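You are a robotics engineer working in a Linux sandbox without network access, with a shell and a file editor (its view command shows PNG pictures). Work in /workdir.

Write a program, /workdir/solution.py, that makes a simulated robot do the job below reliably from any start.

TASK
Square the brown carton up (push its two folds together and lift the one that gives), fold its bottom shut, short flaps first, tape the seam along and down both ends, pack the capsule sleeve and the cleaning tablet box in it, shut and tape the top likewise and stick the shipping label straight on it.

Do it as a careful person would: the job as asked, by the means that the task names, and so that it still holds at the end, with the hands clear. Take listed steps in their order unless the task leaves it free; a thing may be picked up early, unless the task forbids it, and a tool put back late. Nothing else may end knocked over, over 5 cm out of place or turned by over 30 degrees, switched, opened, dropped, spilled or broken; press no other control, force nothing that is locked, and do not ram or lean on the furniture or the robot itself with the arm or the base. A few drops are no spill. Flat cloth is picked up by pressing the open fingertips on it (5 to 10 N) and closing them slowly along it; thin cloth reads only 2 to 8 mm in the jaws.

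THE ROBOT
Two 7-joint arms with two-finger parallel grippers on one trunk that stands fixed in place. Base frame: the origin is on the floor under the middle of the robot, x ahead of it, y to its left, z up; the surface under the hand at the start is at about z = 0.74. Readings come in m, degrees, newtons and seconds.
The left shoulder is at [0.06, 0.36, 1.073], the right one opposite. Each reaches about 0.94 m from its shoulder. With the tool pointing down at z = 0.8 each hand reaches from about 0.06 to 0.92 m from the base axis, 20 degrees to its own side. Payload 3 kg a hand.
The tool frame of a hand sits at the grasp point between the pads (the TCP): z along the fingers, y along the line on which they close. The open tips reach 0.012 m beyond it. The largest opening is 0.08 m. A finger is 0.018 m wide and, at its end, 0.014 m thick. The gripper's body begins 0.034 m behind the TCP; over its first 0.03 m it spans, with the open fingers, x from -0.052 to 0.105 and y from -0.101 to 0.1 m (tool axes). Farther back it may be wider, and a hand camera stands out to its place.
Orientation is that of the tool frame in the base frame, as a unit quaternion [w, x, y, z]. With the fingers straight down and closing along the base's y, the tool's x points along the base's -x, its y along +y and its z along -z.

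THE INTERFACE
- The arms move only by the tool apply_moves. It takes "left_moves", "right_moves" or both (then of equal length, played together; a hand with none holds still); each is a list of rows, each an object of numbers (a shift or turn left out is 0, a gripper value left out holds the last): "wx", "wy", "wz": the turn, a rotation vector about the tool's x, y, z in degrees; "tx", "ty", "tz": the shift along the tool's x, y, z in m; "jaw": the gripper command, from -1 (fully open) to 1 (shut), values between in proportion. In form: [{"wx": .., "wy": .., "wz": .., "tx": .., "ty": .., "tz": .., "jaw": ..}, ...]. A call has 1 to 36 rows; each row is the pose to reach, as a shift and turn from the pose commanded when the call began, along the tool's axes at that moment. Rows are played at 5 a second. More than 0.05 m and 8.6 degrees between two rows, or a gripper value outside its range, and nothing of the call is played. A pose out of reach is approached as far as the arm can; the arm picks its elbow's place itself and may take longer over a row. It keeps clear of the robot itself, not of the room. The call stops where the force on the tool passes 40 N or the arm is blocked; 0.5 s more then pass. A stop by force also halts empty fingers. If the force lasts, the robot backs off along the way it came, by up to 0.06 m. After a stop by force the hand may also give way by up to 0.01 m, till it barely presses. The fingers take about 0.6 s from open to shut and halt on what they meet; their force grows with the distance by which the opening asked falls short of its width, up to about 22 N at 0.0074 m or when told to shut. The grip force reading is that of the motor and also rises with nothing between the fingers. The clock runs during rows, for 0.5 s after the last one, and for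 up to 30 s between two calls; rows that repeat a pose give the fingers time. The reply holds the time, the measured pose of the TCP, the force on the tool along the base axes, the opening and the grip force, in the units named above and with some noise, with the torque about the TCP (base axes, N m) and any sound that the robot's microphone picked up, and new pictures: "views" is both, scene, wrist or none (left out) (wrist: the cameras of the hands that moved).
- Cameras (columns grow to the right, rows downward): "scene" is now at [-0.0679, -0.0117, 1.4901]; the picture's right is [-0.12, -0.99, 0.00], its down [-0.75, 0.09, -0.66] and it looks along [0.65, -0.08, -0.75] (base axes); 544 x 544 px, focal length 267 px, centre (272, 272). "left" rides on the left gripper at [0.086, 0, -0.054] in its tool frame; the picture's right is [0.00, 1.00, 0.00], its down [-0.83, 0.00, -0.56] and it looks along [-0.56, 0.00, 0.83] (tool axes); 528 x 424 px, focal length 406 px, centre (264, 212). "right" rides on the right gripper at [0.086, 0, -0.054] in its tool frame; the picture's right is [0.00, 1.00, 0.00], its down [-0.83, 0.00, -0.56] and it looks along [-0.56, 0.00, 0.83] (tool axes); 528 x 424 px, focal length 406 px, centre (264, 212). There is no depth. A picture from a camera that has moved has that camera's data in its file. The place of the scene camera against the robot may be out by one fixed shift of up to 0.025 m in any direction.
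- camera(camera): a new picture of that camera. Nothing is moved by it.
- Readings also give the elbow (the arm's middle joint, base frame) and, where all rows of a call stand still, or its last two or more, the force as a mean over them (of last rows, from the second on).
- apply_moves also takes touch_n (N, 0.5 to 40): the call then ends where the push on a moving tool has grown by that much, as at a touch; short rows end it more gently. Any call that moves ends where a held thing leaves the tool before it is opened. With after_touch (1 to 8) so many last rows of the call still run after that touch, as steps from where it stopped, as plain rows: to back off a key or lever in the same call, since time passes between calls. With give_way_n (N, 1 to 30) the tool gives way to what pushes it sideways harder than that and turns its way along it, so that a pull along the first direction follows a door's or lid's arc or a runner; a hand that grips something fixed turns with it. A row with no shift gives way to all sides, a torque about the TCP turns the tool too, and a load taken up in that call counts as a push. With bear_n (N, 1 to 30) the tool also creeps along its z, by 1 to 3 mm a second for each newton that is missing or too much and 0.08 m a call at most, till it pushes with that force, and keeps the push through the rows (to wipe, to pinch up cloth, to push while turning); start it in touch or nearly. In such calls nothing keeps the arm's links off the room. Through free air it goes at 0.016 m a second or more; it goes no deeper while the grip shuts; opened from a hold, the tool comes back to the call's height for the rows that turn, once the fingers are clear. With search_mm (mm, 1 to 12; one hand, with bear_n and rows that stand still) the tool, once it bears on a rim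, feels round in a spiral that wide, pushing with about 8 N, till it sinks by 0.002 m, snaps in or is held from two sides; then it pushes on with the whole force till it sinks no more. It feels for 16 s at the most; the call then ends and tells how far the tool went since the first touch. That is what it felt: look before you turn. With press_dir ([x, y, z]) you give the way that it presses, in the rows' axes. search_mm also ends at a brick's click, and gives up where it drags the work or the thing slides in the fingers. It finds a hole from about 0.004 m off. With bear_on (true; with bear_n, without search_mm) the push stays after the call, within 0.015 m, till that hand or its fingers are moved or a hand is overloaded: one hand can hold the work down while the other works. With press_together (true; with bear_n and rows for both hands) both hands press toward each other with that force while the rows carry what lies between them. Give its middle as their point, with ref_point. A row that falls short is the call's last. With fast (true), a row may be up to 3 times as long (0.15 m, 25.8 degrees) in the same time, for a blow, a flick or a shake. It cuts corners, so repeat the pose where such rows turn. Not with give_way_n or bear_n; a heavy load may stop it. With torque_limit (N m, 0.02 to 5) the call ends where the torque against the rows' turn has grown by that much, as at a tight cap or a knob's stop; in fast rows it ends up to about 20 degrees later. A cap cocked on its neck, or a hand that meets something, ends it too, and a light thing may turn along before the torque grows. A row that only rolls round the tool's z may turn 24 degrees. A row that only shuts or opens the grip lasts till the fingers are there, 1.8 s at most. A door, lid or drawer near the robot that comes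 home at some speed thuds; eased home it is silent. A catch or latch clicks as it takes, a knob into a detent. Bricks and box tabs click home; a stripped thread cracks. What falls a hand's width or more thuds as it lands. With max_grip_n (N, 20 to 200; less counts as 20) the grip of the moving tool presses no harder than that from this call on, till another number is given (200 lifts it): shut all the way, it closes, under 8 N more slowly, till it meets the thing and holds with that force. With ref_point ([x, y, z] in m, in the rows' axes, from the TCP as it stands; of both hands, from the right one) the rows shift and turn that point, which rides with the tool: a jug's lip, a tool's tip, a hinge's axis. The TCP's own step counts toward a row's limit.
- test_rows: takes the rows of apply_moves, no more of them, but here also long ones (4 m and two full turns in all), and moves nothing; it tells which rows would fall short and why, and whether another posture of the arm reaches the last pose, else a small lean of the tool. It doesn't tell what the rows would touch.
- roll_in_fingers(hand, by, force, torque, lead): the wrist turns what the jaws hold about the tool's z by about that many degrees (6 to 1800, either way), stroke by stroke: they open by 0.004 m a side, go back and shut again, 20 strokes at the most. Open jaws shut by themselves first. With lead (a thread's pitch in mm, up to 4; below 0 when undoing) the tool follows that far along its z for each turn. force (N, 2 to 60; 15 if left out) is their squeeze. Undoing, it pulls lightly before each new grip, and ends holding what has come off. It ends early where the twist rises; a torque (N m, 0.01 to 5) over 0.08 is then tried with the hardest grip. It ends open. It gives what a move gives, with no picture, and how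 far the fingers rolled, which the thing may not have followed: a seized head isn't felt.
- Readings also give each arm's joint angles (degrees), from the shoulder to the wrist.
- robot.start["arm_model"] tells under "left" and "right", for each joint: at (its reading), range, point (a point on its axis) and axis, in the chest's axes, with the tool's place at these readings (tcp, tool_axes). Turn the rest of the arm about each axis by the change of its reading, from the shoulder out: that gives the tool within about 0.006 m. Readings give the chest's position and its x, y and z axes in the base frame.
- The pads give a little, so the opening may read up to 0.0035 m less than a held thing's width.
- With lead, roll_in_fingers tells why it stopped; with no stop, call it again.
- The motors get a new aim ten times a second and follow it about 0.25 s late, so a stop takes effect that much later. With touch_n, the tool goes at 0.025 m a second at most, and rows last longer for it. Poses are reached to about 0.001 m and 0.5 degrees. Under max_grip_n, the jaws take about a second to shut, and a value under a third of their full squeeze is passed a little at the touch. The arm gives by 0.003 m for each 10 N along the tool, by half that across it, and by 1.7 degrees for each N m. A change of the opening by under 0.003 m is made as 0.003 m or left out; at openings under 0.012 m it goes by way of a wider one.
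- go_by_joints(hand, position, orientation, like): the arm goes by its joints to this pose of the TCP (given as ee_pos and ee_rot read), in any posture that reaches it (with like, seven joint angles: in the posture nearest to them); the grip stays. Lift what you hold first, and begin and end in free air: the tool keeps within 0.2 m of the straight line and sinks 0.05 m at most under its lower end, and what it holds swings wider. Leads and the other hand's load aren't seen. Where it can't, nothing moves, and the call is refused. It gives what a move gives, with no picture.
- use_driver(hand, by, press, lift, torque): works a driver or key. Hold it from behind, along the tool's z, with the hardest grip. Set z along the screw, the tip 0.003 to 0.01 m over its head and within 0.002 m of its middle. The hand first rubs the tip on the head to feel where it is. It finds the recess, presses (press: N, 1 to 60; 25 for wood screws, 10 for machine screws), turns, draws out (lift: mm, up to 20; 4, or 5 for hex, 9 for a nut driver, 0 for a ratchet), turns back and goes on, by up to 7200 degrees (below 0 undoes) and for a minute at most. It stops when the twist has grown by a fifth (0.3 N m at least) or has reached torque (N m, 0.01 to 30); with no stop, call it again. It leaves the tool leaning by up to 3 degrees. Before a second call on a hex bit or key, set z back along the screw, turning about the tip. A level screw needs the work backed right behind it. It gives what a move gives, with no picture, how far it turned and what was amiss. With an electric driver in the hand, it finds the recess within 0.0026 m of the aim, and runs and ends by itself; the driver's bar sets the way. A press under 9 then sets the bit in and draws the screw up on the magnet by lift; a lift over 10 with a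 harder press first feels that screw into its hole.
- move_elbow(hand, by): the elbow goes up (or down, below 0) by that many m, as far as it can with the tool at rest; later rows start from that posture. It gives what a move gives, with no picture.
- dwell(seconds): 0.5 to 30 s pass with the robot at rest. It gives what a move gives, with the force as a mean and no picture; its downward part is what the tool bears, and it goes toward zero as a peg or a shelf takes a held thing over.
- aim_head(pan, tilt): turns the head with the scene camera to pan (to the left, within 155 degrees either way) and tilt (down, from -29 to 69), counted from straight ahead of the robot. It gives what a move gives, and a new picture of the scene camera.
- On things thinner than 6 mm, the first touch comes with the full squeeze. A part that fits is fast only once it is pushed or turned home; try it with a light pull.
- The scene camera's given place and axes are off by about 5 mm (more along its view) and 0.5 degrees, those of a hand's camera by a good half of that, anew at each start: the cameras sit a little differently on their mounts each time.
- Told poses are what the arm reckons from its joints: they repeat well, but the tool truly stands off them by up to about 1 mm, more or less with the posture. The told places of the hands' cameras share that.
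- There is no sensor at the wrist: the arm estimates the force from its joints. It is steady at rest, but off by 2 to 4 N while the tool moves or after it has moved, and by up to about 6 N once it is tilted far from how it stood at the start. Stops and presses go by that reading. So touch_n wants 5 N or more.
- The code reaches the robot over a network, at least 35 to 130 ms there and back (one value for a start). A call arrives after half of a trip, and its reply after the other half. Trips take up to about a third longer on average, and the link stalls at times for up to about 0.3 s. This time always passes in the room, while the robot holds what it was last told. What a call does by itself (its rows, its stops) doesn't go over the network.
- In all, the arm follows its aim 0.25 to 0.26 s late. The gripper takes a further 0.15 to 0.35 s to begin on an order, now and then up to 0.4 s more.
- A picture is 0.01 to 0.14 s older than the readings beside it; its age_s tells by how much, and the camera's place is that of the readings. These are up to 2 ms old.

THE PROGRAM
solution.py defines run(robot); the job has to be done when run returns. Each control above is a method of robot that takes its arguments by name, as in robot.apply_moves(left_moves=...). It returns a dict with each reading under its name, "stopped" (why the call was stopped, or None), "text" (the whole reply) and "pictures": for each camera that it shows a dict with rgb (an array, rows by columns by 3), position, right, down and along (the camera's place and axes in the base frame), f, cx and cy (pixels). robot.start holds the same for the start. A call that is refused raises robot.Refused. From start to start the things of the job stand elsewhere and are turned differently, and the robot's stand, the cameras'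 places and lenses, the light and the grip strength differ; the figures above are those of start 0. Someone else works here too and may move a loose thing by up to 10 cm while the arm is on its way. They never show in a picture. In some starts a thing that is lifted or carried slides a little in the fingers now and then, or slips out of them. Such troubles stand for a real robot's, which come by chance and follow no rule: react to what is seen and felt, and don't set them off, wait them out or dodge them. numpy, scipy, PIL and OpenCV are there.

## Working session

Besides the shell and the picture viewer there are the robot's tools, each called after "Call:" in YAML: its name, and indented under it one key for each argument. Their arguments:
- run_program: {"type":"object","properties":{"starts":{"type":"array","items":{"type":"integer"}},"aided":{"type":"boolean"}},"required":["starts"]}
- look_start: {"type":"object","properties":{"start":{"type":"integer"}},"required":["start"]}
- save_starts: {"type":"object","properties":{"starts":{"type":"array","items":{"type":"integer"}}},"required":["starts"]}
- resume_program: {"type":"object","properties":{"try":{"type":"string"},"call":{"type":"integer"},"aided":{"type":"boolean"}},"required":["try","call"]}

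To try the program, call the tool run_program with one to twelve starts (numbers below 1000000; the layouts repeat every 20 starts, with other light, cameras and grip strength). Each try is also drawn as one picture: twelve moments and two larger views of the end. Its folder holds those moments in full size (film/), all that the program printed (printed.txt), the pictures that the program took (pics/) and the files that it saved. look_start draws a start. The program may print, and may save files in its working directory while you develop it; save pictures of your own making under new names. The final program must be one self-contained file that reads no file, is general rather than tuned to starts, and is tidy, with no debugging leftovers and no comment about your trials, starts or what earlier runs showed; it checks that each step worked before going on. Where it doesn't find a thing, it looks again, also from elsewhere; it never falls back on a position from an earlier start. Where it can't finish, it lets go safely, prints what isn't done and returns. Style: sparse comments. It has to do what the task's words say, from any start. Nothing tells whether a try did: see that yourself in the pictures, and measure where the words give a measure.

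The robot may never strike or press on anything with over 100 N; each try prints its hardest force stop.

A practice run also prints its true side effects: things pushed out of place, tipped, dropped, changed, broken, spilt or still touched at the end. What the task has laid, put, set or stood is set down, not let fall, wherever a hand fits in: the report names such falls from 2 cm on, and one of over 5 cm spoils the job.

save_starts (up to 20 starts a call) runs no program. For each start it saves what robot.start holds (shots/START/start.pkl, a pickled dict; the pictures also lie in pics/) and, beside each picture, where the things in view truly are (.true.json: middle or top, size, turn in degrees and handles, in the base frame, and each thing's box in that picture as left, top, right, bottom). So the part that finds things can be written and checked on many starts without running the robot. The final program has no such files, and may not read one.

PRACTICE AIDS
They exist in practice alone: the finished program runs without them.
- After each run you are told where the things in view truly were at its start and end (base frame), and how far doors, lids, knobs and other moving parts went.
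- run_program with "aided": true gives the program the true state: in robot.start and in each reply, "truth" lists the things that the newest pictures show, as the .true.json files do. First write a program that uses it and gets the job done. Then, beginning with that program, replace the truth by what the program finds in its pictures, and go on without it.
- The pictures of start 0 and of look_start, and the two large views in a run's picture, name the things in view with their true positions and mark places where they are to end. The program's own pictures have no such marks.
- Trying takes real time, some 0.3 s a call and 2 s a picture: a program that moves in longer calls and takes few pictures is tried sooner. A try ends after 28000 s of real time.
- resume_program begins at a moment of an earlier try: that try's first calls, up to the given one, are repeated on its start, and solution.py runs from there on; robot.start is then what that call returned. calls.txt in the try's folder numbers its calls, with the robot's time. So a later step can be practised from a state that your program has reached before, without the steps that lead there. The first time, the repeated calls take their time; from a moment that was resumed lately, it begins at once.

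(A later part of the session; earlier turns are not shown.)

```bash
cd /workdir && cat src/f_job.py
```

```text
SHAPES = {CARTON: flat_shape, GUN: gun_shape, LABEL: label_shape,
          SLEEVE: partial(goods_shape, SLEEVE), TABLETS: partial(goods_shape, TABLETS)}
FLAP_STATES = ((0, 0), (85, 0), (85, 50), (90, 90), (0, -64), (85, -64))
Load = collections.namedtuple("Load", "name least_gap place way_back like", defaults=[None])
Step = collections.namedtuple("Step", "what do check ready", defaults=[lambda: None, None])


class Job:
    def __init__(self, robot):
        self.robot, self.bot = robot, Bot(robot)
        self.lenses = {camera: Lens() for camera in HANDS}
        self.places, self.shapes, self.edge, self.clutter, self.bench = {}, {CARTON: flat_shape()}, 0.0, None, None
        self.held, self.lost, self.blocked, self.doubted = {}, {}, set(), np.zeros(3)
        self.seen, self.strips, self.fresh_strip, self.peeling = None, [], False, None
        self.gun_retreat, self.gun_shift = [], 0.0

    def picture(self, camera):
        return self.robot.camera(camera=camera)["pictures"][camera]

    def view(self, camera):
        self.seen = View(self.picture(camera), self.lenses[camera], self.edge, self.bot.gap(camera))
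        return self.seen

    def home(self, hands=(R, L)):
        for h in hands:
            if np.linalg.norm(self.bot.aim[h][0] - HOME[h][0]) > 0.01:
                self.bot.enter({h: [HOME[h]]})

    def alone(self, h, poses, gap):
        self.home([OTHER[h]])
        self.bot.enter({h: poses}, {h: gap})

    def look(self, target, distance, lean=20):
        h = L if target[1] > (-0.2 if target[0] < 0.55 else -0.03) else R
        h = OTHER[h] if h in self.held else h
        self.alone(h, [view_pose(h, target, distance, lean)], 0.08)
        return self.view(h)

    def search(self, name, shape, views):
        """Looks for a thing in these views and, while it isn't found, at the best guess and all over the table."""
        spots, guessing = [(0.45, -0.05), (0.5, -0.4), (0.5, 0.3), (0.65, -0.1)], False
        while True:
            match, place = max((view.search(name, shape) for view in views), key=lambda result: result[0])
            if match > 0.5:
                return place
            guessing = match > 0.3 and not guessing
            if not (guessing or spots):
                raise Failed(f"the {name} wasn't found")
            x, y = place[:2] if guessing else spots.pop(0)
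            views = [self.look(V(min(x, 0.7), y, TABLE), 0.42)]

    def locate(self, name, shape=None, extras=((),), play=0, near=None):
        """A close look at a thing. Gives its place, then the shape's arguments: one of extras, refined if it has play."""
        shape, place = shape or SHAPES[name], self.places[name] if near is None else near
        for lean in (20, 20, 30, 12):
            corners = placed(np.vstack(shape(*extras[0])), place)
            middle, span = (corners.max(0) + corners.min(0)) / 2, np.ptp(corners, axis=0)
            view = self.look(middle, 0.25 + 0.5 * span[2] + 0.3 * span[1], lean)
            fitted, match = view.fit(name, shape, [(*place, *extra) for extra in extras], (0.016, 0.016, 6, *[play] * len(extras[0])))
            self.note(name, fitted, match)
            if match > 0.65 and np.linalg.norm(fitted[:2] - place[:2]) < 0.04:
                self.places[name], self.shapes[name] = fitted[:3], shape(*fitted[3:])
                return fitted
            place = fitted[:3] if match > 0.65 else self.search(name, partial(shape, *extras[0]), [view])
        raise Failed(f"the {name} doesn't look as it should")

    def confirm(self, name, h, slack=(0.014, 0.014, 10)):
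        """A last look from right beside a thing. A place that was looked at anew after a doubt is trusted."""
        place = self.places[name]
        fitted, match = self.view(h).fit(name, lambda: self.shapes[name], [place], (0.006, 0.006, 3), 4, whole=False)
        self.note("confirm", name[:3], (fitted - place) * (1000, 1000, 1), match)
        if (match < 0.5 or np.any(abs(fitted - place) > slack)) and np.any(abs(self.doubted - place) > slack):
            self.doubted = place
            raise Failed(f"the {name} seems to have been moved")

    def note(self, *a):
        pass

    def see_tube(self, far=0.121):
        if abs(self.locate(CARTON, lambda lean: tube_shape(lean, far), [(0,)], 16)[3]) > 12:
            raise Failed("the carton isn't square")

    def see_flaps(self, z, short, long, goods=()):
        """Checks the standing carton, and puts it back on its spot if it has strayed."""
        find = partial(self.locate, CARTON, partial(box_shape, z), sorted(FLAP_STATES, key=lambda state: state != (short, long)))
        place, angles = np.split(find(), [3])
        if np.any(np.sign(angles) != np.sign((short, long))):
            raise Failed("the flaps don't stand as they should")
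        if np.any(abs(place - self.bench) > (0.016, 0.016, 6)) or stretch(place) > 0.026:
            self.flip((z, z, 0.035 * Z, 0))
            find()
        for name in goods:
            if not self.seen.holds(name, self.places[CARTON]):
                raise Failed(f"the {name} isn't in the carton")

    def see_tape(self, z):
        self.fresh_strip = False
        self.see_flaps(z, 90, 90)
        place = self.places[CARTON]
        self.bot.enter({h: [on(place, end_view(h, z))] for h in HANDS})
        contrast = [self.view(h).tape_contrast(place, SIDE[h], z + HALF[2] - 0.033) for h in HANDS]
        self.note("tails", tuple(contrast))
        if min(contrast) < 0.14 and self.strips.count(z) < 3:
            raise Failed("the tape doesn't run down both ends")

    def room(self, *names, extra=()):
        return Room(self.clutter, *extra, *(solid(BODIES[name], self.places[name]) for name in names))

    def both(self, place, pose, values, retry=True):
        """Both hands follow pose(h, value). If a jolt stops them, they go on once from where they are."""
        paths = {h: [on(place, pose(h, v)) for v in values] for h in HANDS}
        try:
            self.bot.play(paths)
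        except Failed:
            if not retry:
                raise
            self.both(place, pose, values[nearest(paths[R], self.bot.aim[R]):], False)

    def survey(self):
        self.bot.enter({h: [LOOKOUT[h]] for h in HANDS}, {h: 0.08 for h in HANDS})
        pictures = {h: [self.picture(h)] for h in HANDS}
        self.bot.move_all({h: [rolled(LOOKOUT[h], -SIDE[h] * a) for a in (15, 30, 45)] for h in HANDS})
        for h in HANDS:
            pictures[h].append(self.picture(h))
            self.lenses[h].calibrate(pictures[h], self.bot.gap(h))
        starts = sum((View(pictures[h][0], self.lenses[h]).table_starts() for h in HANDS), [])
        if len(starts) < 5:
            raise Failed("the table's edge wasn't found")
        self.edge = float(np.percentile(starts, 25))
        views = [View(pictures[h][i], self.lenses[h], self.edge) for i in (0, 1) for h in HANDS]
        self.places = {name: self.search(name, shape, views) for name, shape in SHAPES.items()}
        self.clutter = clutter(views[:2], self.places)

    def choose_flat(self, *fixed):
        return choose_flat(self.room(GUN, LABEL, *fixed), self.room(*SIZE), self.edge, self.places[CARTON], self.bench)

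    def plan_path(self):
        """Chooses the carton's spot. Gives the points that it and the hands pass on the way there, and at work there."""
        self.bench = choose_bench(self.room(GUN, LABEL), self.room(*SIZE), self.edge)
        return opening_sweeps(self.places[CARTON], self.choose_flat(), self.bench) + bench_sweeps(self.bench)

    def make_room(self):
        """Sets things aside if they lie in the carton's path, or could not be taken once it stands."""
        sweeps, gun, room = self.plan_path(), self.places[GUN], self.room(CARTON, *SIZE)
        shifts = [x - gun[0] for x in (0.48, 0.46, 0.44) if x > gun[0] + 0.05 and room.clearance(placed(GUN_POINTS, (x, *gun[1:]))) > 0.012]
        if shifts and not self.gun_shift and crowding(self.room(GUN, LABEL), sweeps) > 0.02:
            self.locate(GUN)
            self.take_gun(shifts[0])
            self.put_back(R)
            sweeps = self.plan_path()
        passed = np.vstack([*sweeps, placed(hand_points([gun_grasp()], 0.05), self.places[GUN])])
        for name, others in ((TABLETS, ()), (SLEEVE, (TABLETS,))):
            later = self.room(GUN, LABEL, *others, extra=[solid(OPEN_CARTON, self.bench)])
            now = self.room(*(other for other in self.places if other != name))
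            in_the_way = Room(solid(BODIES[name], self.places[name])).clearance(passed) < 0.014
            way = None if in_the_way else first_in_reach(name, packings(name, self.places[name], later, self.bench), self.bot.arms)
            if way is None or way.roll or way.cramped > 0.02:
                way = self.take_goods(name, parkings(name, self.locate(name), now, later, Room(traced(passed)), self.edge))
                self.set_down(way.hand, way.goal, *way.onward[:-1])

    def check_held(self, h):
        name, least_gap, place, *_ = self.held[h]
        if self.bot.gap(h) < least_gap or "left the tool" in str(self.bot.last["stopped"]):
            del self.held[h]
            self.lost[name], self.places[name] = place, V(*self.bot.pose(h)[0][:2], self.places[name][2])
            self.bot.jaws(h, self.bot.gap(h) + 0.01)
            raise Failed(f"the {name} slipped out")

    def set_down(self, h, place, *poses):
        *over, pose = poses
        self.bot.move(h, *over, shifted(pose, 0.05 * Z), shifted(pose, 0.025 * Z))
        self.check_held(h)
        self.bot.creep(h, pose, touch_n=10)
        self.check_held(h)
        self.bot.jaws(h, self.bot.gap(h) + 0.024)
        self.places[self.held.pop(h).name] = place
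        self.bot.move(h, shifted(pose, 0.05 * Z), over[-1])

    def take_goods(self, name, ways):
        way = first_in_reach(name, (way for way in ways if (way.hand, way.lean, way.roll) not in self.blocked), self.bot.arms)
        if way is None:
            raise Failed(f"the {name} is out of reach")
        bot, h, (pose, lifted) = self.bot, way.hand, taking_poses(name, way)
        self.note("take", h, str(way.end.round(2)), way.lean, way.roll, way.cramped, "" if way.goal is None else str(way.goal.round(2)))
        self.alone(h, [shifted(pose, 0.07 * Z), pose, lifted, *way.onward], SIZE[name][1] + 0.022)
        self.confirm(name, h)
        self.blocked.add((h, way.lean, way.roll))
        bot.lower(h, pose)
        self.blocked.clear()
        for width in SIZE[name][1:]:
            opening = width - (0.002 if way.roll else 0.0045)
            bot.jaws(h, opening)
            if bot.gap(h) > opening + 0.0008:
                break
        self.held[h] = Load(name, opening + 0.0008, way.end, (lifted, pose))
        self.note("grip", bot.gap(h), bot.last[h + "_finger_force"])
        bot.move(h, shifted(pose, 0.02 * Z), lifted)
        self.check_held(h)
        return way

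    def slide_carton(self):
        for height in (0.0085, 0.0075, 0.007, 0.0065):
            start = self.locate(CARTON)
            flat = self.choose_flat(*SIZE)
            if np.linalg.norm((flat - start) * (1, 1, 0.003)) < 0.012:
                return
            h = L if start[1] + flat[1] > -0.1 else R
            over, press = (touch(V(0, 0, TABLE + z), down(), -Z, 0.08) for z in (0.03, height))
            self.alone(h, [on(start, over), on(flat, press)], 0.08)
            self.confirm(CARTON, h)
            self.bot.creep(h, on(start, press), touch_n=20)
            self.bot.play({h: path(self.bot.aim[h], [on(flat, press)], 0.008, 2)})
            self.bot.move(h, on(flat, over), raised(on(flat, over), 0.95))
            self.places[CARTON] = flat
        self.locate(CARTON)

    def square(self):
        self.slide_carton()
        bot, place = self.bot, self.places[CARTON]
        K = axes(place)[1]
        outside = {h: shifted(on(place, square_pose(h, 2)), K @ Y * SIDE[h] * 0.012) for h in HANDS}
        bot.enter({h: [shifted(outside[h], 0.012 * Z), *(on(place, square_pose(h, a)) for a in (45, 90))] for h in (R, L)}, {L: 0.0, R: 0.046})
        self.confirm(CARTON, L, (0.05, 0.015, 6))
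        bot.creep(L, shifted(outside[L], 0.003 * Z), step=0.002)
        bot.creep(L, shifted(outside[L], -0.005 * Z), step=0.0005, touch_n=6)
        error = np.clip(bot.pose(L)[0][2] + 0.0015 - outside[L][0][2], -0.002, 0.003) * Z

        def pose(h, a, press=0.003):
            return shifted(square_pose(h, a, push, press), error * (h == L))

        bot.move_all({L: [shifted(outside[L], error)], R: [outside[R]]}, step=0.005)
        push, rest = 0.0, bot.force(R)
        bot.creep(L, on(place, pose(L, 2)))
        for push in steps(-0.003, 0.03, 0.003):
            bot.creep(R, on(place, pose(R, 2)))
            if (rest - bot.force(R)) @ K @ Y > 18:
                break
        else:
            raise Failed("the fingers missed the folds")
        self.note("push", error[2], push, rest - bot.force(R))
        self.both(place, pose, steps(2, 131, 4))
        bot.dwell(25)
        bot.play({R: [on(place, pose(R, a, 0.001)) for a in steps(131, 94.5, 4)]})
        bot.creep(R, shifted(bot.aim[R], K @ V(0, -0.012, 0.008)), step=0.002)
        bot.move_all({h: [shifted(bot.aim[h], K @ V(0, SIDE[h] * 0.03, 0.1))] for h in HANDS})
        self.places[CARTON] = place + (*K[:2, 1] * 0.01, 0)

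    def flip(self, flip):
        start, end = self.places[CARTON], lying_place(self.bench) if flip[1] == LYING else self.bench

        def pose(h, k, lift=0.0, out=-0.002):
            return on(part_way(start, end, k), flip_pose(h, flip, k, lift, out))

        def play(values):
            self.bot.play({h: [pose(h, *v) for v in values] for h in HANDS})

        self.bot.enter({h: [pose(h, 0, 0.08, 0.045), pose(h, 0), pose(h, 0.3, 0.015), pose(h, 0.6, 0.015), pose(h, 1)] for h in (R, L)},
                       {h: 0.0 for h in HANDS})
        self.confirm(CARTON, L)
        self.bot.move_all({h: [pose(h, 0, 0, 0.0185)] for h in HANDS})
        play([(0, 0, out) for out in (0.0125, 0.0075, 0.0035, 0.0015, 0, -0.002, -0.002)])
        play([(0, lift) for lift in (0.002, 0.006, 0.011, 0.015)] + [(k * k * (3 - 2 * k), 0.015) for k in steps(0, 1, 1 / 25)]
             + [(1, lift) for lift in (0.011, 0.007, 0.004, 0.002, 0.0005, 0)])
        play([(1, 0, out) for out in (0.0005, 0.0035, 0.0115, 0.0215)] + [(1, up, 0.0215 + up / 4) for up in steps(0, 0.16, 0.04)])
        self.places[CARTON] = V(*end)

    def bend(self, pose, angles, gap, seconds, away, hover=0.015):
        """Both hands bend two opposite flaps together, so that the carton stays put, and hold them till the creases set."""
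        bot, place, (start, limit, back) = self.bot, self.places[CARTON], angles
        bot.enter({h: [on(place, shifted(pose(h, start, hover), 0.03 * Z)), *(on(place, pose(h, a)) for a in (start, 10, 90, limit))]
                   for h in (R, L)}, {h: gap for h in HANDS})
        self.confirm(CARTON, L)
        bot.move_all({h: [on(place, pose(h, start, hover))] for h in HANDS}, step=0.015)
< truncated lines 274-292 >
        return way, ELBOW_OUT if self.bot.arms[R].posture(way)[1] < 9 else None

    def take_gun(self, shift=0.0):
        """Picks the gun up. It is to be put down again this far ahead of where it lay."""
        bot, ((high, above, pose), like) = self.bot, self.gun_way(self.places[GUN])
        bot.enter({R: [high, above, pose]}, {R: 0.05}, like)
        bot.move(R, above)
        self.confirm(GUN, R)
        bot.lower(R, pose)
        bot.jaws(R, 0.0)
        self.gun_shift += shift
        place = self.places[GUN] + shift * X
        way, like = self.gun_way(place)
        self.held[R] = Load(GUN, 0.015, place, way[::2], like)
        bot.move(R, above, high)
        self.check_held(R)

    def put_back(self, h):
        *_, place, way_back, like = self.held[h]
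        if like:
            self.bot.enter({h: way_back}, like=like)
        self.set_down(h, place, *way_back)

    def find_fallen_gun(self):
        """Looks at it from all sides: where it was last, and then all over the table."""
        spots = [self.places[GUN], (0.55, -0.35), (0.5, 0.15), (0.6, -0.1)]
        for _ in range(5):
            target, views = V(*spots.pop(0)[:2], GUN_Z), []
            for yaw in (0, 70, -70, 180):
                pose = side_view(target, yaw)
                h = L if pose[0][1] > MIDDLE else R
                if self.bot.arms[h].posture([levelled(pose), pose])[1] > 4 and self.passes(partial(self.alone, h, [pose], 0.08)):
                    views.append(View(self.picture(h), self.lenses[h]))
            lie, match = fit_fallen_gun(views) if len(views) > 1 else (None, 0.0)
            self.note("fallen", lie, match, views)
            if match > 0.3:
                spots.insert(0, fallen(V(0.06, 0, GUN_Z), lie))
                if match > 0.55 and np.linalg.norm((spots[0] - target)[:2]) < 0.12:
                    self.places[GUN] = spots[0]
                    return lie
            spots.append(target)
        raise Failed("the tape gun wasn't found")

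    def slide_gun(self, lie, goal, room):
        """Two fingertips bear on the gun's head and push it over the table."""
        bot, (start, end) = self.bot, (V(*fallen(GUN_HUB, (*place, *lie[3:]))[:2], place[2]) for place in (lie[:3], goal))
        ways = [[on(start, hub_pose(turn, 0.06)), *(on(place, hub_pose(turn, -0.006)) for place in (start, end))] for turn in (90, -90, 0, 180)]
        above, first, last = max(ways, key=lambda way: min(10, bot.arms[R].posture(way)[1]) - 1000 * lack(room, hand_points(way, 0.07)))
        self.alone(R, [above, first, last], 0.07)
        bot.creep(R, first, touch_n=7)
        bot.play({R: path(bot.aim[R], [raised(last, bot.aim[R][0][2])], 0.006, 2)}, bear_n=12)
        bot.sync(R)
        bot.move(R, shifted(bot.aim[R], 0.06 * Z))

    def right_gun(self, lie, place, room):
        bot, goals = self.bot, [V(x, *place[1:]) for x in (place[0], 0.44, 0.47) if x >= max(place[0], 0.41)]
        for rise, carry, lay in rightings(lie, goals, room, self.edge):
            poses = [shifted(rise[0], 0.06 * Z), *rise, *carry, *lay]
            if room.clearance(hand_points(rise[:1])) > 0 and bot.arms[R].posture([levelled(poses[0]), *poses])[1] > 3:
                break
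        else:
            raise Failed("the tape gun's tail is out of reach")
        self.alone(R, poses, 0.045)
        bot.lower(R, rise[0])
        bot.jaws(R, 0.0)
        for poses in (rise, carry, lay):
            if bot.gap(R) < 0.015:
                raise Failed("the tape gun slipped out")
            bot.creep(R, *poses, step=0.02)
            self.note("righting", bot.gap(R), bot.force(R))
        bot.jaws(R, 0.045)
        bot.move(R, shifted(lay[-1], 0.06 * Z))

    def fetch_gun(self, place):
        """Brings a gun that has slipped out back to its place."""
        room = self.room(LABEL, *SIZE, extra=[solid(self.shapes[CARTON], self.places[CARTON])])
        for _ in range(7):
            lie = self.find_fallen_gun()
            off = wrap(place - lie[:3])
            if np.all(abs(V(*off, *wrap(lie[4:]))) < (0.15, 0.15, 50, 8, 20)):
                if np.all(abs(off) < (0.018, 0.018, 8)):
                    self.places[GUN] = lie[:3]
                    return
                self.slide_gun(lie, lie[:3] + off, room)
            elif not self.passes(partial(self.right_gun, lie, place, room)):
                self.slide_gun(lie, roomier(lie, room, self.edge), room)
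        raise Failed("the tape gun isn't back in its place")

    def recover(self):
        for name, place in list(self.lost.items()):
            self.fetch_gun(place) if name == GUN else self.locate(name)
            del self.lost[name]

    def tape(self, z):
        """The left hand holds the flaps down; the gun rolls up the left end, along the seam and down the right end."""
        bot, place, end, slid = self.bot, self.places[CARTON], HALF[1], 0.0

        def holding(along, *ups):
            return [on(place, hold_pose(z, along, up)) for up in ups]

        def roll(points):
            bot.heard = ""
            bot.play({R: [on(place, gun_pose(z, *point, slid=slid)) for point in points]})
            self.note("roll", bot.force(R), bot.heard)
            self.check_held(R)
            return bot.heard

        if self.fresh_strip:
            return
        self.locate(GUN)
        self.home([R])
        bot.enter({L: holding(-0.053, 0.13, 0)}, like=WRIST_CLEAR)
        self.confirm(CARTON, L)
        bot.move(L, *holding(-0.053, 0.055), gap=0.08)
        bot.creep(L, *holding(-0.053, 0.02))
        bot.creep(L, *holding(-0.053, -0.004), gap=0.06)
        self.note("hold", bot.last["left_joint angles"], bot.force(L), bot.last["right_finger_force"])
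        self.take_gun(-self.gun_shift * (z == UPRIGHT))
        detour = [on(place, pose) for pose in gun_detour(z)]
        self.gun_retreat = detour[-2::-1]
        bot.move(R, *detour)
        self.note("gun", bot.last["right_joint angles"], bot.last["right_finger_force"])
        press = np.interp(bot.last["right_finger_force"], (24, 40), (0.005, 0.002)) + 0.003 * self.strips.count(z)
        for deep in press + V(0, 0.003, 0.006, 0.009):
            rise = [(end - deep - 0.6 * press * ramp(up, -0.045, 0) + 0.005 * ramp(up, 0, 0.015), up) for up in steps(-0.045, 0.027, 0.0036)]
            if "rip" in roll([(end + out - deep, -0.045) for out in steps(0.03, 0, 0.003)] + rise[:7]) and "rip" in roll(rise[7:]):
                break
            bot.move(R, shifted(bot.aim[R], 0.04 * Y), detour[-1], step=0.01)
        else:
            raise Failed("the tape didn't take")
        roll([(end - s - deep, 0.027) for s in (0.005, 0.01)] + [(end - 0.01 - deep, 0.025)])
        rest = bot.force(R)[2]
        for up in steps(0.025, 0, 0.0015):
            bot.play({R: [on(place, gun_pose(z, end - 0.01 - deep, up))]})
            if bot.force(R)[2] > rest + 7:
                slid = up - 0.012
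                break
        self.note("slid", slid, bot.force(R)[2] - rest)
        if "rip" not in roll([(end - s, 0.0095) for s in steps(0.01 + deep, 0.05, 0.003)]):
            raise Failed("the tape didn't take")
        bot.creep(L, *holding(-0.053, 0.02), step=0.005)
        bot.move(L, on(place, shifted(hold_pose(z, -0.05, 0.04), -0.11 * X)))
        self.gun_retreat = [on(place, gun_pose(z, -end - 0.13, 0.05, -110))]
        roll([(end - s, 0.0095, np.interp(s, (0.05, 0.19), (-85, -130))) for s in steps(0.05, 0.2, 0.006)])
        bot.move(L, *holding(0.04, 0.04, 0.008))
        bot.creep(L, *holding(0.04, -0.005))
        self.note("hold2", bot.force(L))
        roll([(-end - out, 0.0095, -130) for out in steps(-0.007, 0.024, 0.004)]
             + [(-end - 0.024, 0.0095 - 0.0145 * k, -130 - 30 * k) for k in steps(0, 1, 0.15)]
             + [(-end - out, -0.005, -160) for out in steps(0.024, 0.004 - press / 2, 0.003)])
        roll([(-end - 0.004 + press / 2, up, -160) for up in steps(-0.005, -0.042, 0.004)])
        if "snap" not in roll([(-end - out, -0.042, np.interp(out, (0.02, 0.06), (-160, -141))) for out in steps(0.004, 0.13, 0.008)]):
            raise Failed("the tape wasn't cut")
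        self.strips.append(z)
        self.fresh_strip = True
        bot.move_all({R: self.gun_retreat, L: holding(0.04, 0.1)})
        self.gun_retreat = []
        self.put_back(R)

    def pack(self, name, others):
        bot, place = self.bot, self.places[CARTON]
        if self.seen.holds(name, place):
            return
        room = self.room(GUN, LABEL, *others, extra=[solid(OPEN_CARTON, place)])
        way = self.take_goods(name, packings(name, self.locate(name), room, place))
        h, (*over, inside) = way.hand, way.onward
        bot.move(h, *over)
        self.check_held(h)
        bot.lower(h, inside, 0.015)
        bot.jaws(h, self.held.pop(h).least_gap + 0.0097)
        self.places[name] = place
        bot.move(h, shifted(bot.aim[h], 0.03 * Z), raised(bot.aim[h], 1.0), step=0.025)

    def take_label(self):
        bot, label, place = self.bot, self.locate(LABEL), self.places[CARTON]
        room = self.room(GUN, extra=[solid(box_shape(UPRIGHT), place)])
        h, swing, pitch = self.peeling = choose_peeling(label, place, room, bot.arms, self.blocked)
        self.note("peel", *self.peeling)
        _, before, *bent, peeled, lifted = poses = peel_poses(h, swing, label, pitch)
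        self.blocked.add(self.peeling)
        bot.enter({L: [ASIDE]} if h == R else {R: [HOME[R]]})
        bot.enter({h: poses}, {h: 0.045})
        self.blocked.clear()
        self.confirm(LABEL, h)
        bot.move(h, before)
        bot.move(h, bent[0], step=0.01)
        bot.play({h: bent + bent[-1:] * 5}, {h: [*np.linspace(0.045, 0.014, len(bent))] + [0.0] * 5})
        self.held[h] = Load(LABEL, -1, label, (lifted, bent[-1]))
        bot.creep(h, peeled)
        bot.move(h, lifted, step=0.012)

    def stick_label(self):
        if not self.held:
            self.take_label()
        bot, place, (h, swing, _) = self.bot, self.places[CARTON], self.peeling
        *laying, free, away = poses = lay_poses(h, swing, place)
        other = OTHER[h]

        def dab(along, *ups):
            return [on(place, dab_pose(other, along, up)) for up in ups]

        bot.enter({h: poses})
        bot.enter({other: dab(0.11, 0.12) + dab(0.035, 0) + dab(-0.05, 0)}, {other: 0.03})
        bot.creep(h, *laying)
        bot.move(other, *dab(0.02, 0.02))
        bot.creep(other, *dab(0.02, -0.004))
        del self.held[h]
        bot.jaws(h, 0.012)
        bot.creep(h, free, step=0.002)
        bot.move(h, away)
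        self.home([h])
        for along in (0.02, 0.047, 0.0, -0.02, -0.047):
            bot.creep(other, *dab(along, 0.006, -0.004, -0.004, 0.006))
        bot.move(other, raised(bot.aim[other], 1.0))

    def see_label(self):
        place = self.places[CARTON]
        goal = V(*placed(LABEL_ACROSS * X, place)[:2], place[2] + 90)
        off = self.locate(LABEL, partial(label_shape, UPRIGHT + HALF[2]), near=goal) - goal
        if np.linalg.norm(off[:2]) > 0.03 or abs(wrap(off[2], 180)) > 8:
            raise Failed("the label isn't straight on the carton")

    def withdraw(self, keep=None):
        """Lifts the hands off the work, puts back what they hold, and takes them home."""
        bot, retreat, self.gun_retreat = self.bot, self.gun_retreat, []
        calmly = partial(contextlib.suppress, Failed, self.robot.Refused)
        bot.sync(*HANDS)
        for h in list(self.held):
            self.passes(partial(self.check_held, h))
        for pose in retreat and [shifted(bot.aim[R], 0.02 * Z), *retreat[nearest(retreat, bot.aim[R]):]]:
            with calmly():
                bot.move(R, pose, step=0.02)
        for h in sorted(HANDS, key=lambda h: -bot.aim[h][0][2]):
            back = shifted(bot.aim[h], 0.02 * Z - 0.015 * bot.aim[h][1][:, 2])
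            if back[0][2] < 1.03:
                with calmly():
                    bot.move(h, back, levelled(back), step=0.02)
        for h in sorted(HANDS, key=lambda h: h not in self.held):
            with calmly():
                if h in self.held and self.held[h].name != keep:
                    *_, place, way_back, like = self.held[h]
                    bot.enter({h: way_back}, like=like)
                    self.set_down(h, place, *way_back)
            with calmly():
                self.home([h])
            if h in self.held:
                self.passes(partial(self.check_held, h))

    def steps(self):
        flaps, bottom, top = partial(partial, self.see_flaps), UPSIDE_DOWN, UPRIGHT
        return [Step("look the table over", self.survey),
                Step("make room", self.make_room),
                Step("square the carton up", self.square, self.see_tube),
                Step("stand it bottom up", partial(self.flip, FLIPS[0]), flaps(bottom, 0, 0)),
                Step("fold the bottom's short flaps", partial(self.fold_short_flaps, bottom), flaps(bottom, 85, 0)),
                Step("fold the bottom's long flaps", partial(self.fold_long_flaps, bottom), flaps(bottom, 85, 50)),
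                Step("tape the bottom", partial(self.tape, bottom), partial(self.see_tape, bottom), flaps(bottom, 85, 50)),
                Step("lay the carton on its side", partial(self.flip, FLIPS[1]), partial(self.see_tube, HALF[2])),
                Step("stand it upright", partial(self.flip, FLIPS[2]), flaps(top, 0, 0)),
                Step("spread the top's long flaps", self.spread_flaps, flaps(top, 0, -64)),
                Step("pack the capsule sleeve", partial(self.pack, SLEEVE, [TABLETS]), flaps(top, 0, -64, [SLEEVE])),
                Step("pack the tablet box", partial(self.pack, TABLETS, []), flaps(top, 0, -64, SIZE)),
                Step("fold the top's short flaps", partial(self.fold_short_flaps, top), flaps(top, 85, -64)),
                Step("fold the top's long flaps", partial(self.fold_long_flaps, top), flaps(top, 85, 50)),
                Step("tape the top", partial(self.tape, top), partial(self.see_tape, top), flaps(top, 85, 50)),
                Step("stick the label on", self.stick_label, self.see_label)]

    def carry_out(self, before, step):
        """Does a step. After a trouble it looks whether the step before still stands, else whether this one came off."""
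        for attempt in range(5):
            try:
                self.recover()
                if attempt and not self.passes(step.ready or before.check):
                    step.check()
                    return True
                step.do()
                step.check()
                return True
            except (Failed, self.robot.Refused) as trouble:
                print(f"Trouble in the step '{step.what}': {trouble}")
                self.note("trouble")
                self.withdraw(keep=LABEL)
        return False

    def passes(self, check):
        with contextlib.suppress(Failed):
            check()
            return True
        return False
```

```bash
cd /workdir && sed -n 270,296p src/f_job.py; cat src/a_base.py src/b_motion.py src/g_run.py
```

```text
        bot.enter({h: [on(place, shifted(pose(h, start, hover), 0.03 * Z)), *(on(place, pose(h, a)) for a in (start, 10, 90, limit))]
                   for h in (R, L)}, {h: gap for h in HANDS})
        self.confirm(CARTON, L)
        bot.move_all({h: [on(place, pose(h, start, hover))] for h in HANDS}, step=0.015)
        self.both(place, lambda h, off: pose(h, start, off), hover * V(0.66, 0.33, 0.13, 0))
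        self.both(place, pose, [*steps(start, -10, 4)] * (start < -10) + [*steps(max(start, -10), 40, 2.8), *steps(40, limit, 4.5)])
        bot.dwell(seconds)
        self.both(place, pose, steps(limit, back, 5))
        bot.move_all({h: [shifted(bot.aim[h], axes(place)[1] @ (away * (SIDE[h], SIDE[h], 1)))] for h in HANDS})

    def fold_short_flaps(self, z):
        self.bend(partial(short_pose, z), (0, 152 if z == UPSIDE_DOWN else 139, 65), 0.08, 25, V(0, 0.05, 0.13))

    def fold_long_flaps(self, z):
        self.bend(partial(long_pose, z), (0 if z == UPSIDE_DOWN else -75, 92, 30), 0.06, 20, V(-0.03, 0, 0.1))

    def spread_flaps(self):
        self.bend(partial(spread_pose, UPRIGHT), (0, 115, 45), 0.06, 3, 0.1 * Z, 0.008)

    def gun_way(self, place):
        """The poses down to the gun, and the posture that they need if it lies close to the shoulder."""
        pose = on(place, gun_grasp())
        way = [shifted(pose, V(max(0.04, 0.49 - pose[0][0]), 0, 0.24)), shifted(pose, 0.05 * Z), pose]
        return way, ELBOW_OUT if self.bot.arms[R].posture(way)[1] < 9 else None

    def take_gun(self, shift=0.0):
        """Picks the gun up. It is to be put down again this far ahead of where it lay."""
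import collections
import contextlib
import itertools
from functools import partial

import cv2
import numpy as np
from scipy import ndimage
from scipy.spatial.transform import Rotation, Slerp

X, Y, Z = np.eye(3)
L, R = "left", "right"
HANDS = (L, R)
SIDE, OTHER = {L: 1, R: -1}, {L: R, R: L}
TABLE, MIDDLE = 0.74, -0.08

# A place is (x, y, yaw). The carton's x runs across its seam, its y along it.
HALF = np.array([0.0735, 0.1035, 0.0528])
FLAP = 0.071
UPSIDE_DOWN, LYING, UPRIGHT = TABLE + 0.121, TABLE + 0.0735, TABLE + 0.053
SLEEVE, TABLETS, GUN, LABEL, CARTON = "capsule sleeve", "tablet box", "tape gun", "label", "carton"
SIZE = {SLEEVE: (0.15, 0.04, 0.04), TABLETS: (0.11, 0.045, 0.035)}
GUN_Z = TABLE + 0.029
LABEL_HALF, LABEL_Z, LABEL_ACROSS = (0.057, 0.038), TABLE + 0.075, 0.028


class Failed(Exception):
    pass


class FellShort(Failed):
    pass


def V(*a):
    return np.array(a, float)


def unit(v):
    return np.asarray(v, float) / np.linalg.norm(v)


def rot(axis, degrees):
    x, y, z = axis
    k, a = np.array([[0, -z, y], [z, 0, -x], [-y, x, 0]]), np.radians(degrees)
    return np.eye(3) + np.sin(a) * k + (1 - np.cos(a)) * k @ k


def frame(z, x):
    z = unit(z)
    x = unit(x - z * (x @ z))
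    return np.column_stack([x, np.cross(z, x), z])


def down(yaw=0.0):
    return rot(Z, yaw) @ np.diag([-1.0, 1.0, -1.0])


def turn_between(a, b):
    return np.degrees(np.arccos(np.clip((np.trace(a.T @ b) - 1) / 2, -1, 1)))


def wrap(angle, period=360):
    return (angle + period / 2) % period - period / 2


def ramp(x, a, b):
    return float(np.clip((x - a) / (b - a), 0, 1))


def steps(a, b, size):
    return np.linspace(a, b, int(np.ceil(abs(b - a) / size)) + 1)[1:]


def part_way(a, b, k):
    return np.asarray(a) + (np.asarray(b) - a) * k


def axes(place, z=0.0):
    return V(place[0], place[1], z), rot(Z, place[2])


def placed(points, place):
    origin, K = axes(place)
    return origin + points @ K.T


def shifted(pose, by):
    return pose[0] + by, pose[1]


def block(xs, ys, zs):
    return np.array(list(itertools.product(xs, ys, zs)), float)


class Arm:
    """Kinematics, to choose postures that keep the elbow up and the joints off their limits."""

    def __init__(self, model, chest):
        self.q0 = np.radians(model["at"])
        self.low, self.high = np.radians(model["range"]).T
        self.low[3] = max(self.low[3], np.radians(35))
        self.points = np.array(model["point"]) + chest
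        self.axes = np.array([unit(a) for a in model["axis"]])
        self.tcp = np.array(model["tcp"]) + chest
        self.tool = Rotation.from_matrix(np.array(model["tool_axes"]).T).as_matrix()

    def forward(self, q):
        r, t, points, spins = np.eye(3), np.zeros(3), [], []
        for point, axis, angle in zip(self.points, self.axes, np.degrees(q - self.q0)):
            points.append(r @ point + t)
            spins.append(r @ axis)
            m = rot(spins[-1], angle)
            r, t = m @ r, m @ (t - points[-1]) + points[-1]
        p = r @ self.tcp + t
        return p, r @ self.tool, np.vstack([np.cross(spins, p - points).T, 0.3 * np.transpose(spins)])

    def solve(self, pose, q, rounds):
        for _ in range(rounds):
            at, tool, jac = self.forward(q)
            miss = np.r_[pose[0] - at, 0.3 * Rotation.from_matrix(pose[1] @ tool.T).as_rotvec()]
            if np.linalg.norm(miss) < 3e-4:
                break
            dq = jac.T @ np.linalg.solve(jac @ jac.T + 1e-4 * np.eye(6), miss)
            q = np.clip(q + dq * min(1, 0.4 / abs(dq).max()), self.low, self.high)
        return q, np.linalg.norm(miss)

    def follow(self, poses, q):
        """The least distance from a joint limit along the poses, in degrees, and the last posture."""
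        least = 180.0
        for pose in poses[:1] + path(poses[0], poses[1:], 0.07, 16):
            q, miss = self.solve(pose, q, 12)
            least = min(least, np.degrees(np.minimum(q - self.low, self.high - q)).min() - 1000 * miss)
            if least < -10:
                break
        return least, q

    def posture(self, poses):
        """A natural posture at poses[0] from which the arm can follow them all, and its margin."""
        found = []
        for twist, roll in itertools.product((0, 70, -70), (-150, -45, 60)):
            q = np.radians([20, 10, 0, 130, twist, 60, roll])
            for _ in range(3):
                q[2] = 0
                q, miss = self.solve(poses[0], q, 15)
            if all(abs(q - other).max() > 0.3 for other in found):
                found.append(q)
        margins = [self.follow(poses, q)[0] for q in found]
        costs = [abs(q[2]) + abs(q[0]) / 2 + max(0, abs(q[4]) - 1.8) + max(0, -q[5]) / 2 - min(m, 20) / 50 + 3 * (m < 0)
                 for q, m in zip(found, margins)]
        return found[np.argmin(costs)], margins[np.argmin(costs)]

    def leading_to(self, poses, like, joint):
        """The posture at poses[0] from which the arm gets to the last pose with one joint as in `like`."""
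        q = np.radians(like)
        for _ in range(10):
            q[joint] = np.radians(like[joint])
            q = self.solve(poses[-1], q, 15)[0]
        return self.follow(poses[::-1], q)[::-1]


def between(a, b, shares):
    turns = Slerp([0, 1], Rotation.from_matrix([a[1], b[1]]))(shares).as_matrix()
    return [(a[0] + (b[0] - a[0]) * k, r) for k, r in zip(shares, turns)]


def path(start, poses, step, turn=8.0):
    out = []
    for a, b in zip([start, *poses], poses):
        n = int(max(np.linalg.norm(b[0] - a[0]) / step, turn_between(a[1], b[1]) / turn) + 0.99)
        out += between(a, b, np.linspace(0, 1, n + 1)[1:]) if n else []
    return out or list(poses[-1:])


def nearest(poses, pose):
    return np.argmin([np.linalg.norm(p - pose[0]) + 0.003 * turn_between(r, pose[1]) for p, r in poses])


def levelled(pose):
    """The pose at a height for travelling: over the things, with the wrist under the lamp."""
    return V(*pose[0][:2], np.clip(pose[0][2], 1.03, 1.06)), pose[1]


class Bot:
    def __init__(self, robot):
        self.robot, self.last, self.heard = robot, robot.start, ""
        self.arms = {h: Arm(robot.start["arm_model"][h], np.array(robot.start["chest position"])) for h in HANDS}
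        self.aim = {h: self.pose(h) for h in HANDS}

    def pose(self, h):
        w, x, y, z = self.last[h + "_ee_rot"]
        return V(*self.last[h + "_ee_pos"]), Rotation.from_quat([x, y, z, w]).as_matrix()

    def force(self, h):
        return V(*self.last[h + "_contact_force"])

    def joints(self, h):
        return np.radians(self.last[h + "_joint angles"])

    def gap(self, h):
        return self.last[h + "_finger_gap"]

    def sync(self, *hands):
        self.aim.update({h: self.pose(h) for h in hands})

    def take(self, reply, touching=False):
        self.last = reply
        self.heard += " ".join(line for line in reply["text"].split("\n") if "heard" in line)
        if reply["stopped"]:
            self.sync(*HANDS)
            if not touching:
                raise Failed(f"the arm was stopped: {reply['stopped']}")

    def rows(self, h, poses, gaps):
        at, tool = self.aim[h]
        rows = []
        for (p, r), gap in zip(poses, gaps):
            move = (*tool.T @ (p - at), *np.degrees(Rotation.from_matrix(tool.T @ r).as_rotvec()))
            rows.append(dict(zip(("tx", "ty", "tz", "wx", "wy", "wz"), map(float, move))))
            if gap is not None:
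                rows[-1]["jaw"] = float(np.clip(1 - gap / 0.04, -1, 1))
        return rows

    def play(self, paths, gaps=None, **options):
        """Plays one pose a row for each hand in paths; gaps holds an opening, or one for each row."""
        count = max(map(len, paths.values()))
        paths = {h: poses + poses[-1:] * (count - len(poses)) for h, poses in paths.items()}
        gaps = {h: np.broadcast_to((gaps or {}).get(h), count) for h in paths}
        for i in range(0, count, 36):
            moves = {h + "_moves": self.rows(h, poses[i:i + 36], gaps[h][i:]) for h, poses in paths.items()}
            self.aim.update({h: poses[i:i + 36][-1] for h, poses in paths.items()})
            self.take(self.robot.apply_moves(**moves, **options), "touch_n" in options)
            if self.last["stopped"]:
                return
            for h in paths:
                (p, r), (aim, tool) = self.pose(h), self.aim[h]
                if np.linalg.norm(p - aim) > 0.015 or turn_between(r, tool) > 6:
                    self.sync(*HANDS)
                    raise FellShort(f"the {h} arm fell short")

    def creep(self, h, *poses, step=0.004, gap=None, **options):
        self.play({h: path(self.aim[h], poses, step)}, {h: gap}, **options)

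    def lower(self, h, pose, slack=0.004):
        self.creep(h, pose, step=0.005, touch_n=10)
        if np.linalg.norm(self.aim[h][0] - pose[0]) > slack:
            raise Failed(f"the {h} hand met something")

    def move_all(self, routes, gaps=None, step=0.045):
        paths = {}
        for h, poses in routes.items():
            *early, before, end = [self.aim[h]] + path(self.aim[h], poses, step)
            paths[h] = (early + [before])[1:] + between(before, end, (0.6, 0.9, 1.0))
        self.play(paths, gaps)

    def move(self, h, *poses, step=0.045, gap=None):
        self.move_all({h: poses}, {h: gap}, step)

    def jaws(self, h, gap):
        self.play({h: [self.aim[h]] * 6}, {h: gap})

    def dwell(self, seconds):
        self.take(self.robot.dwell(seconds=seconds))

    def turn_joints(self, h, pose, posture):
        x, y, z, w = Rotation.from_matrix(pose[1]).as_quat().tolist()
        try:
            reply = self.robot.go_by_joints(hand=h, position=pose[0].tolist(), orientation=[w, x, y, z], like=np.degrees(posture).tolist())
        except self.robot.Refused:
            way = [self.arms[h].forward(part_way(self.joints(h), posture, k)) for k in steps(0, 0.9, 0.1)]
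            return self.move(h, *map(levelled, way), pose)
        self.aim[h] = pose
        self.take(reply)

    def drawn_in(self, h, pose, posture):
        """The pose moved toward the arm's own shoulder as far as this posture allows, and the posture there."""
        x, y, _ = pose[0]
        for share in (1, 0.6, 0.3, 0):
            near = shifted(pose, share * V(min(0, 0.5 - x), SIDE[h] * max(0, 0.2 - SIDE[h] * (y - MIDDLE)), 0))
            slack, q = self.arms[h].follow([pose, near], posture)
            if slack > 5:
                break
        return near, q

    def enter(self, routes, gaps=None, like=None):
        """Takes each hand over the things to the first of its poses, in a posture that suits them all."""
        ways = {}
        for h in sorted(routes, key=lambda h: abs(self.aim[h][0][1] - MIDDLE)):
            arm, poses = self.arms[h], [levelled(routes[h][0]), *routes[h]]
            best, margin = arm.posture(poses) if like is None else arm.leading_to(poses, *like)
            aside, posture = self.drawn_in(h, poses[0], best)
            way = [levelled(self.aim[h])] + [aside] * (len(routes) > 1)
            on_the_way, q = arm.follow([self.aim[h], *way, poses[0]], self.joints(h))
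            if on_the_way < 2 or abs(q - best).max() > (0.1 if like else 0.35) or arm.follow(poses, q)[0] < min(15, margin - 2):
                with contextlib.suppress(FellShort):
                    self.move(h, way[0])
                    if way[0][0][0] > 0.52:
                        self.move(h, self.drawn_in(h, way[0], self.joints(h))[0])
                self.turn_joints(h, aside, posture)
                way = []
            elif len(routes) > 1:
                self.move(h, *way)
                way = []
            ways[h] = way + poses[:2]
        self.move_all(ways, gaps)


def run(robot):
    job = Job(robot)
    plan, done = job.steps(), 0
    try:
        while done < len(plan) and job.carry_out(plan[max(0, done - 1)], plan[done]):
            done += 1
    finally:
        job.withdraw()
        print("Not done: " + "; ".join(step.what for step in plan[done:]) if done < len(plan) else "The job is done.")
```

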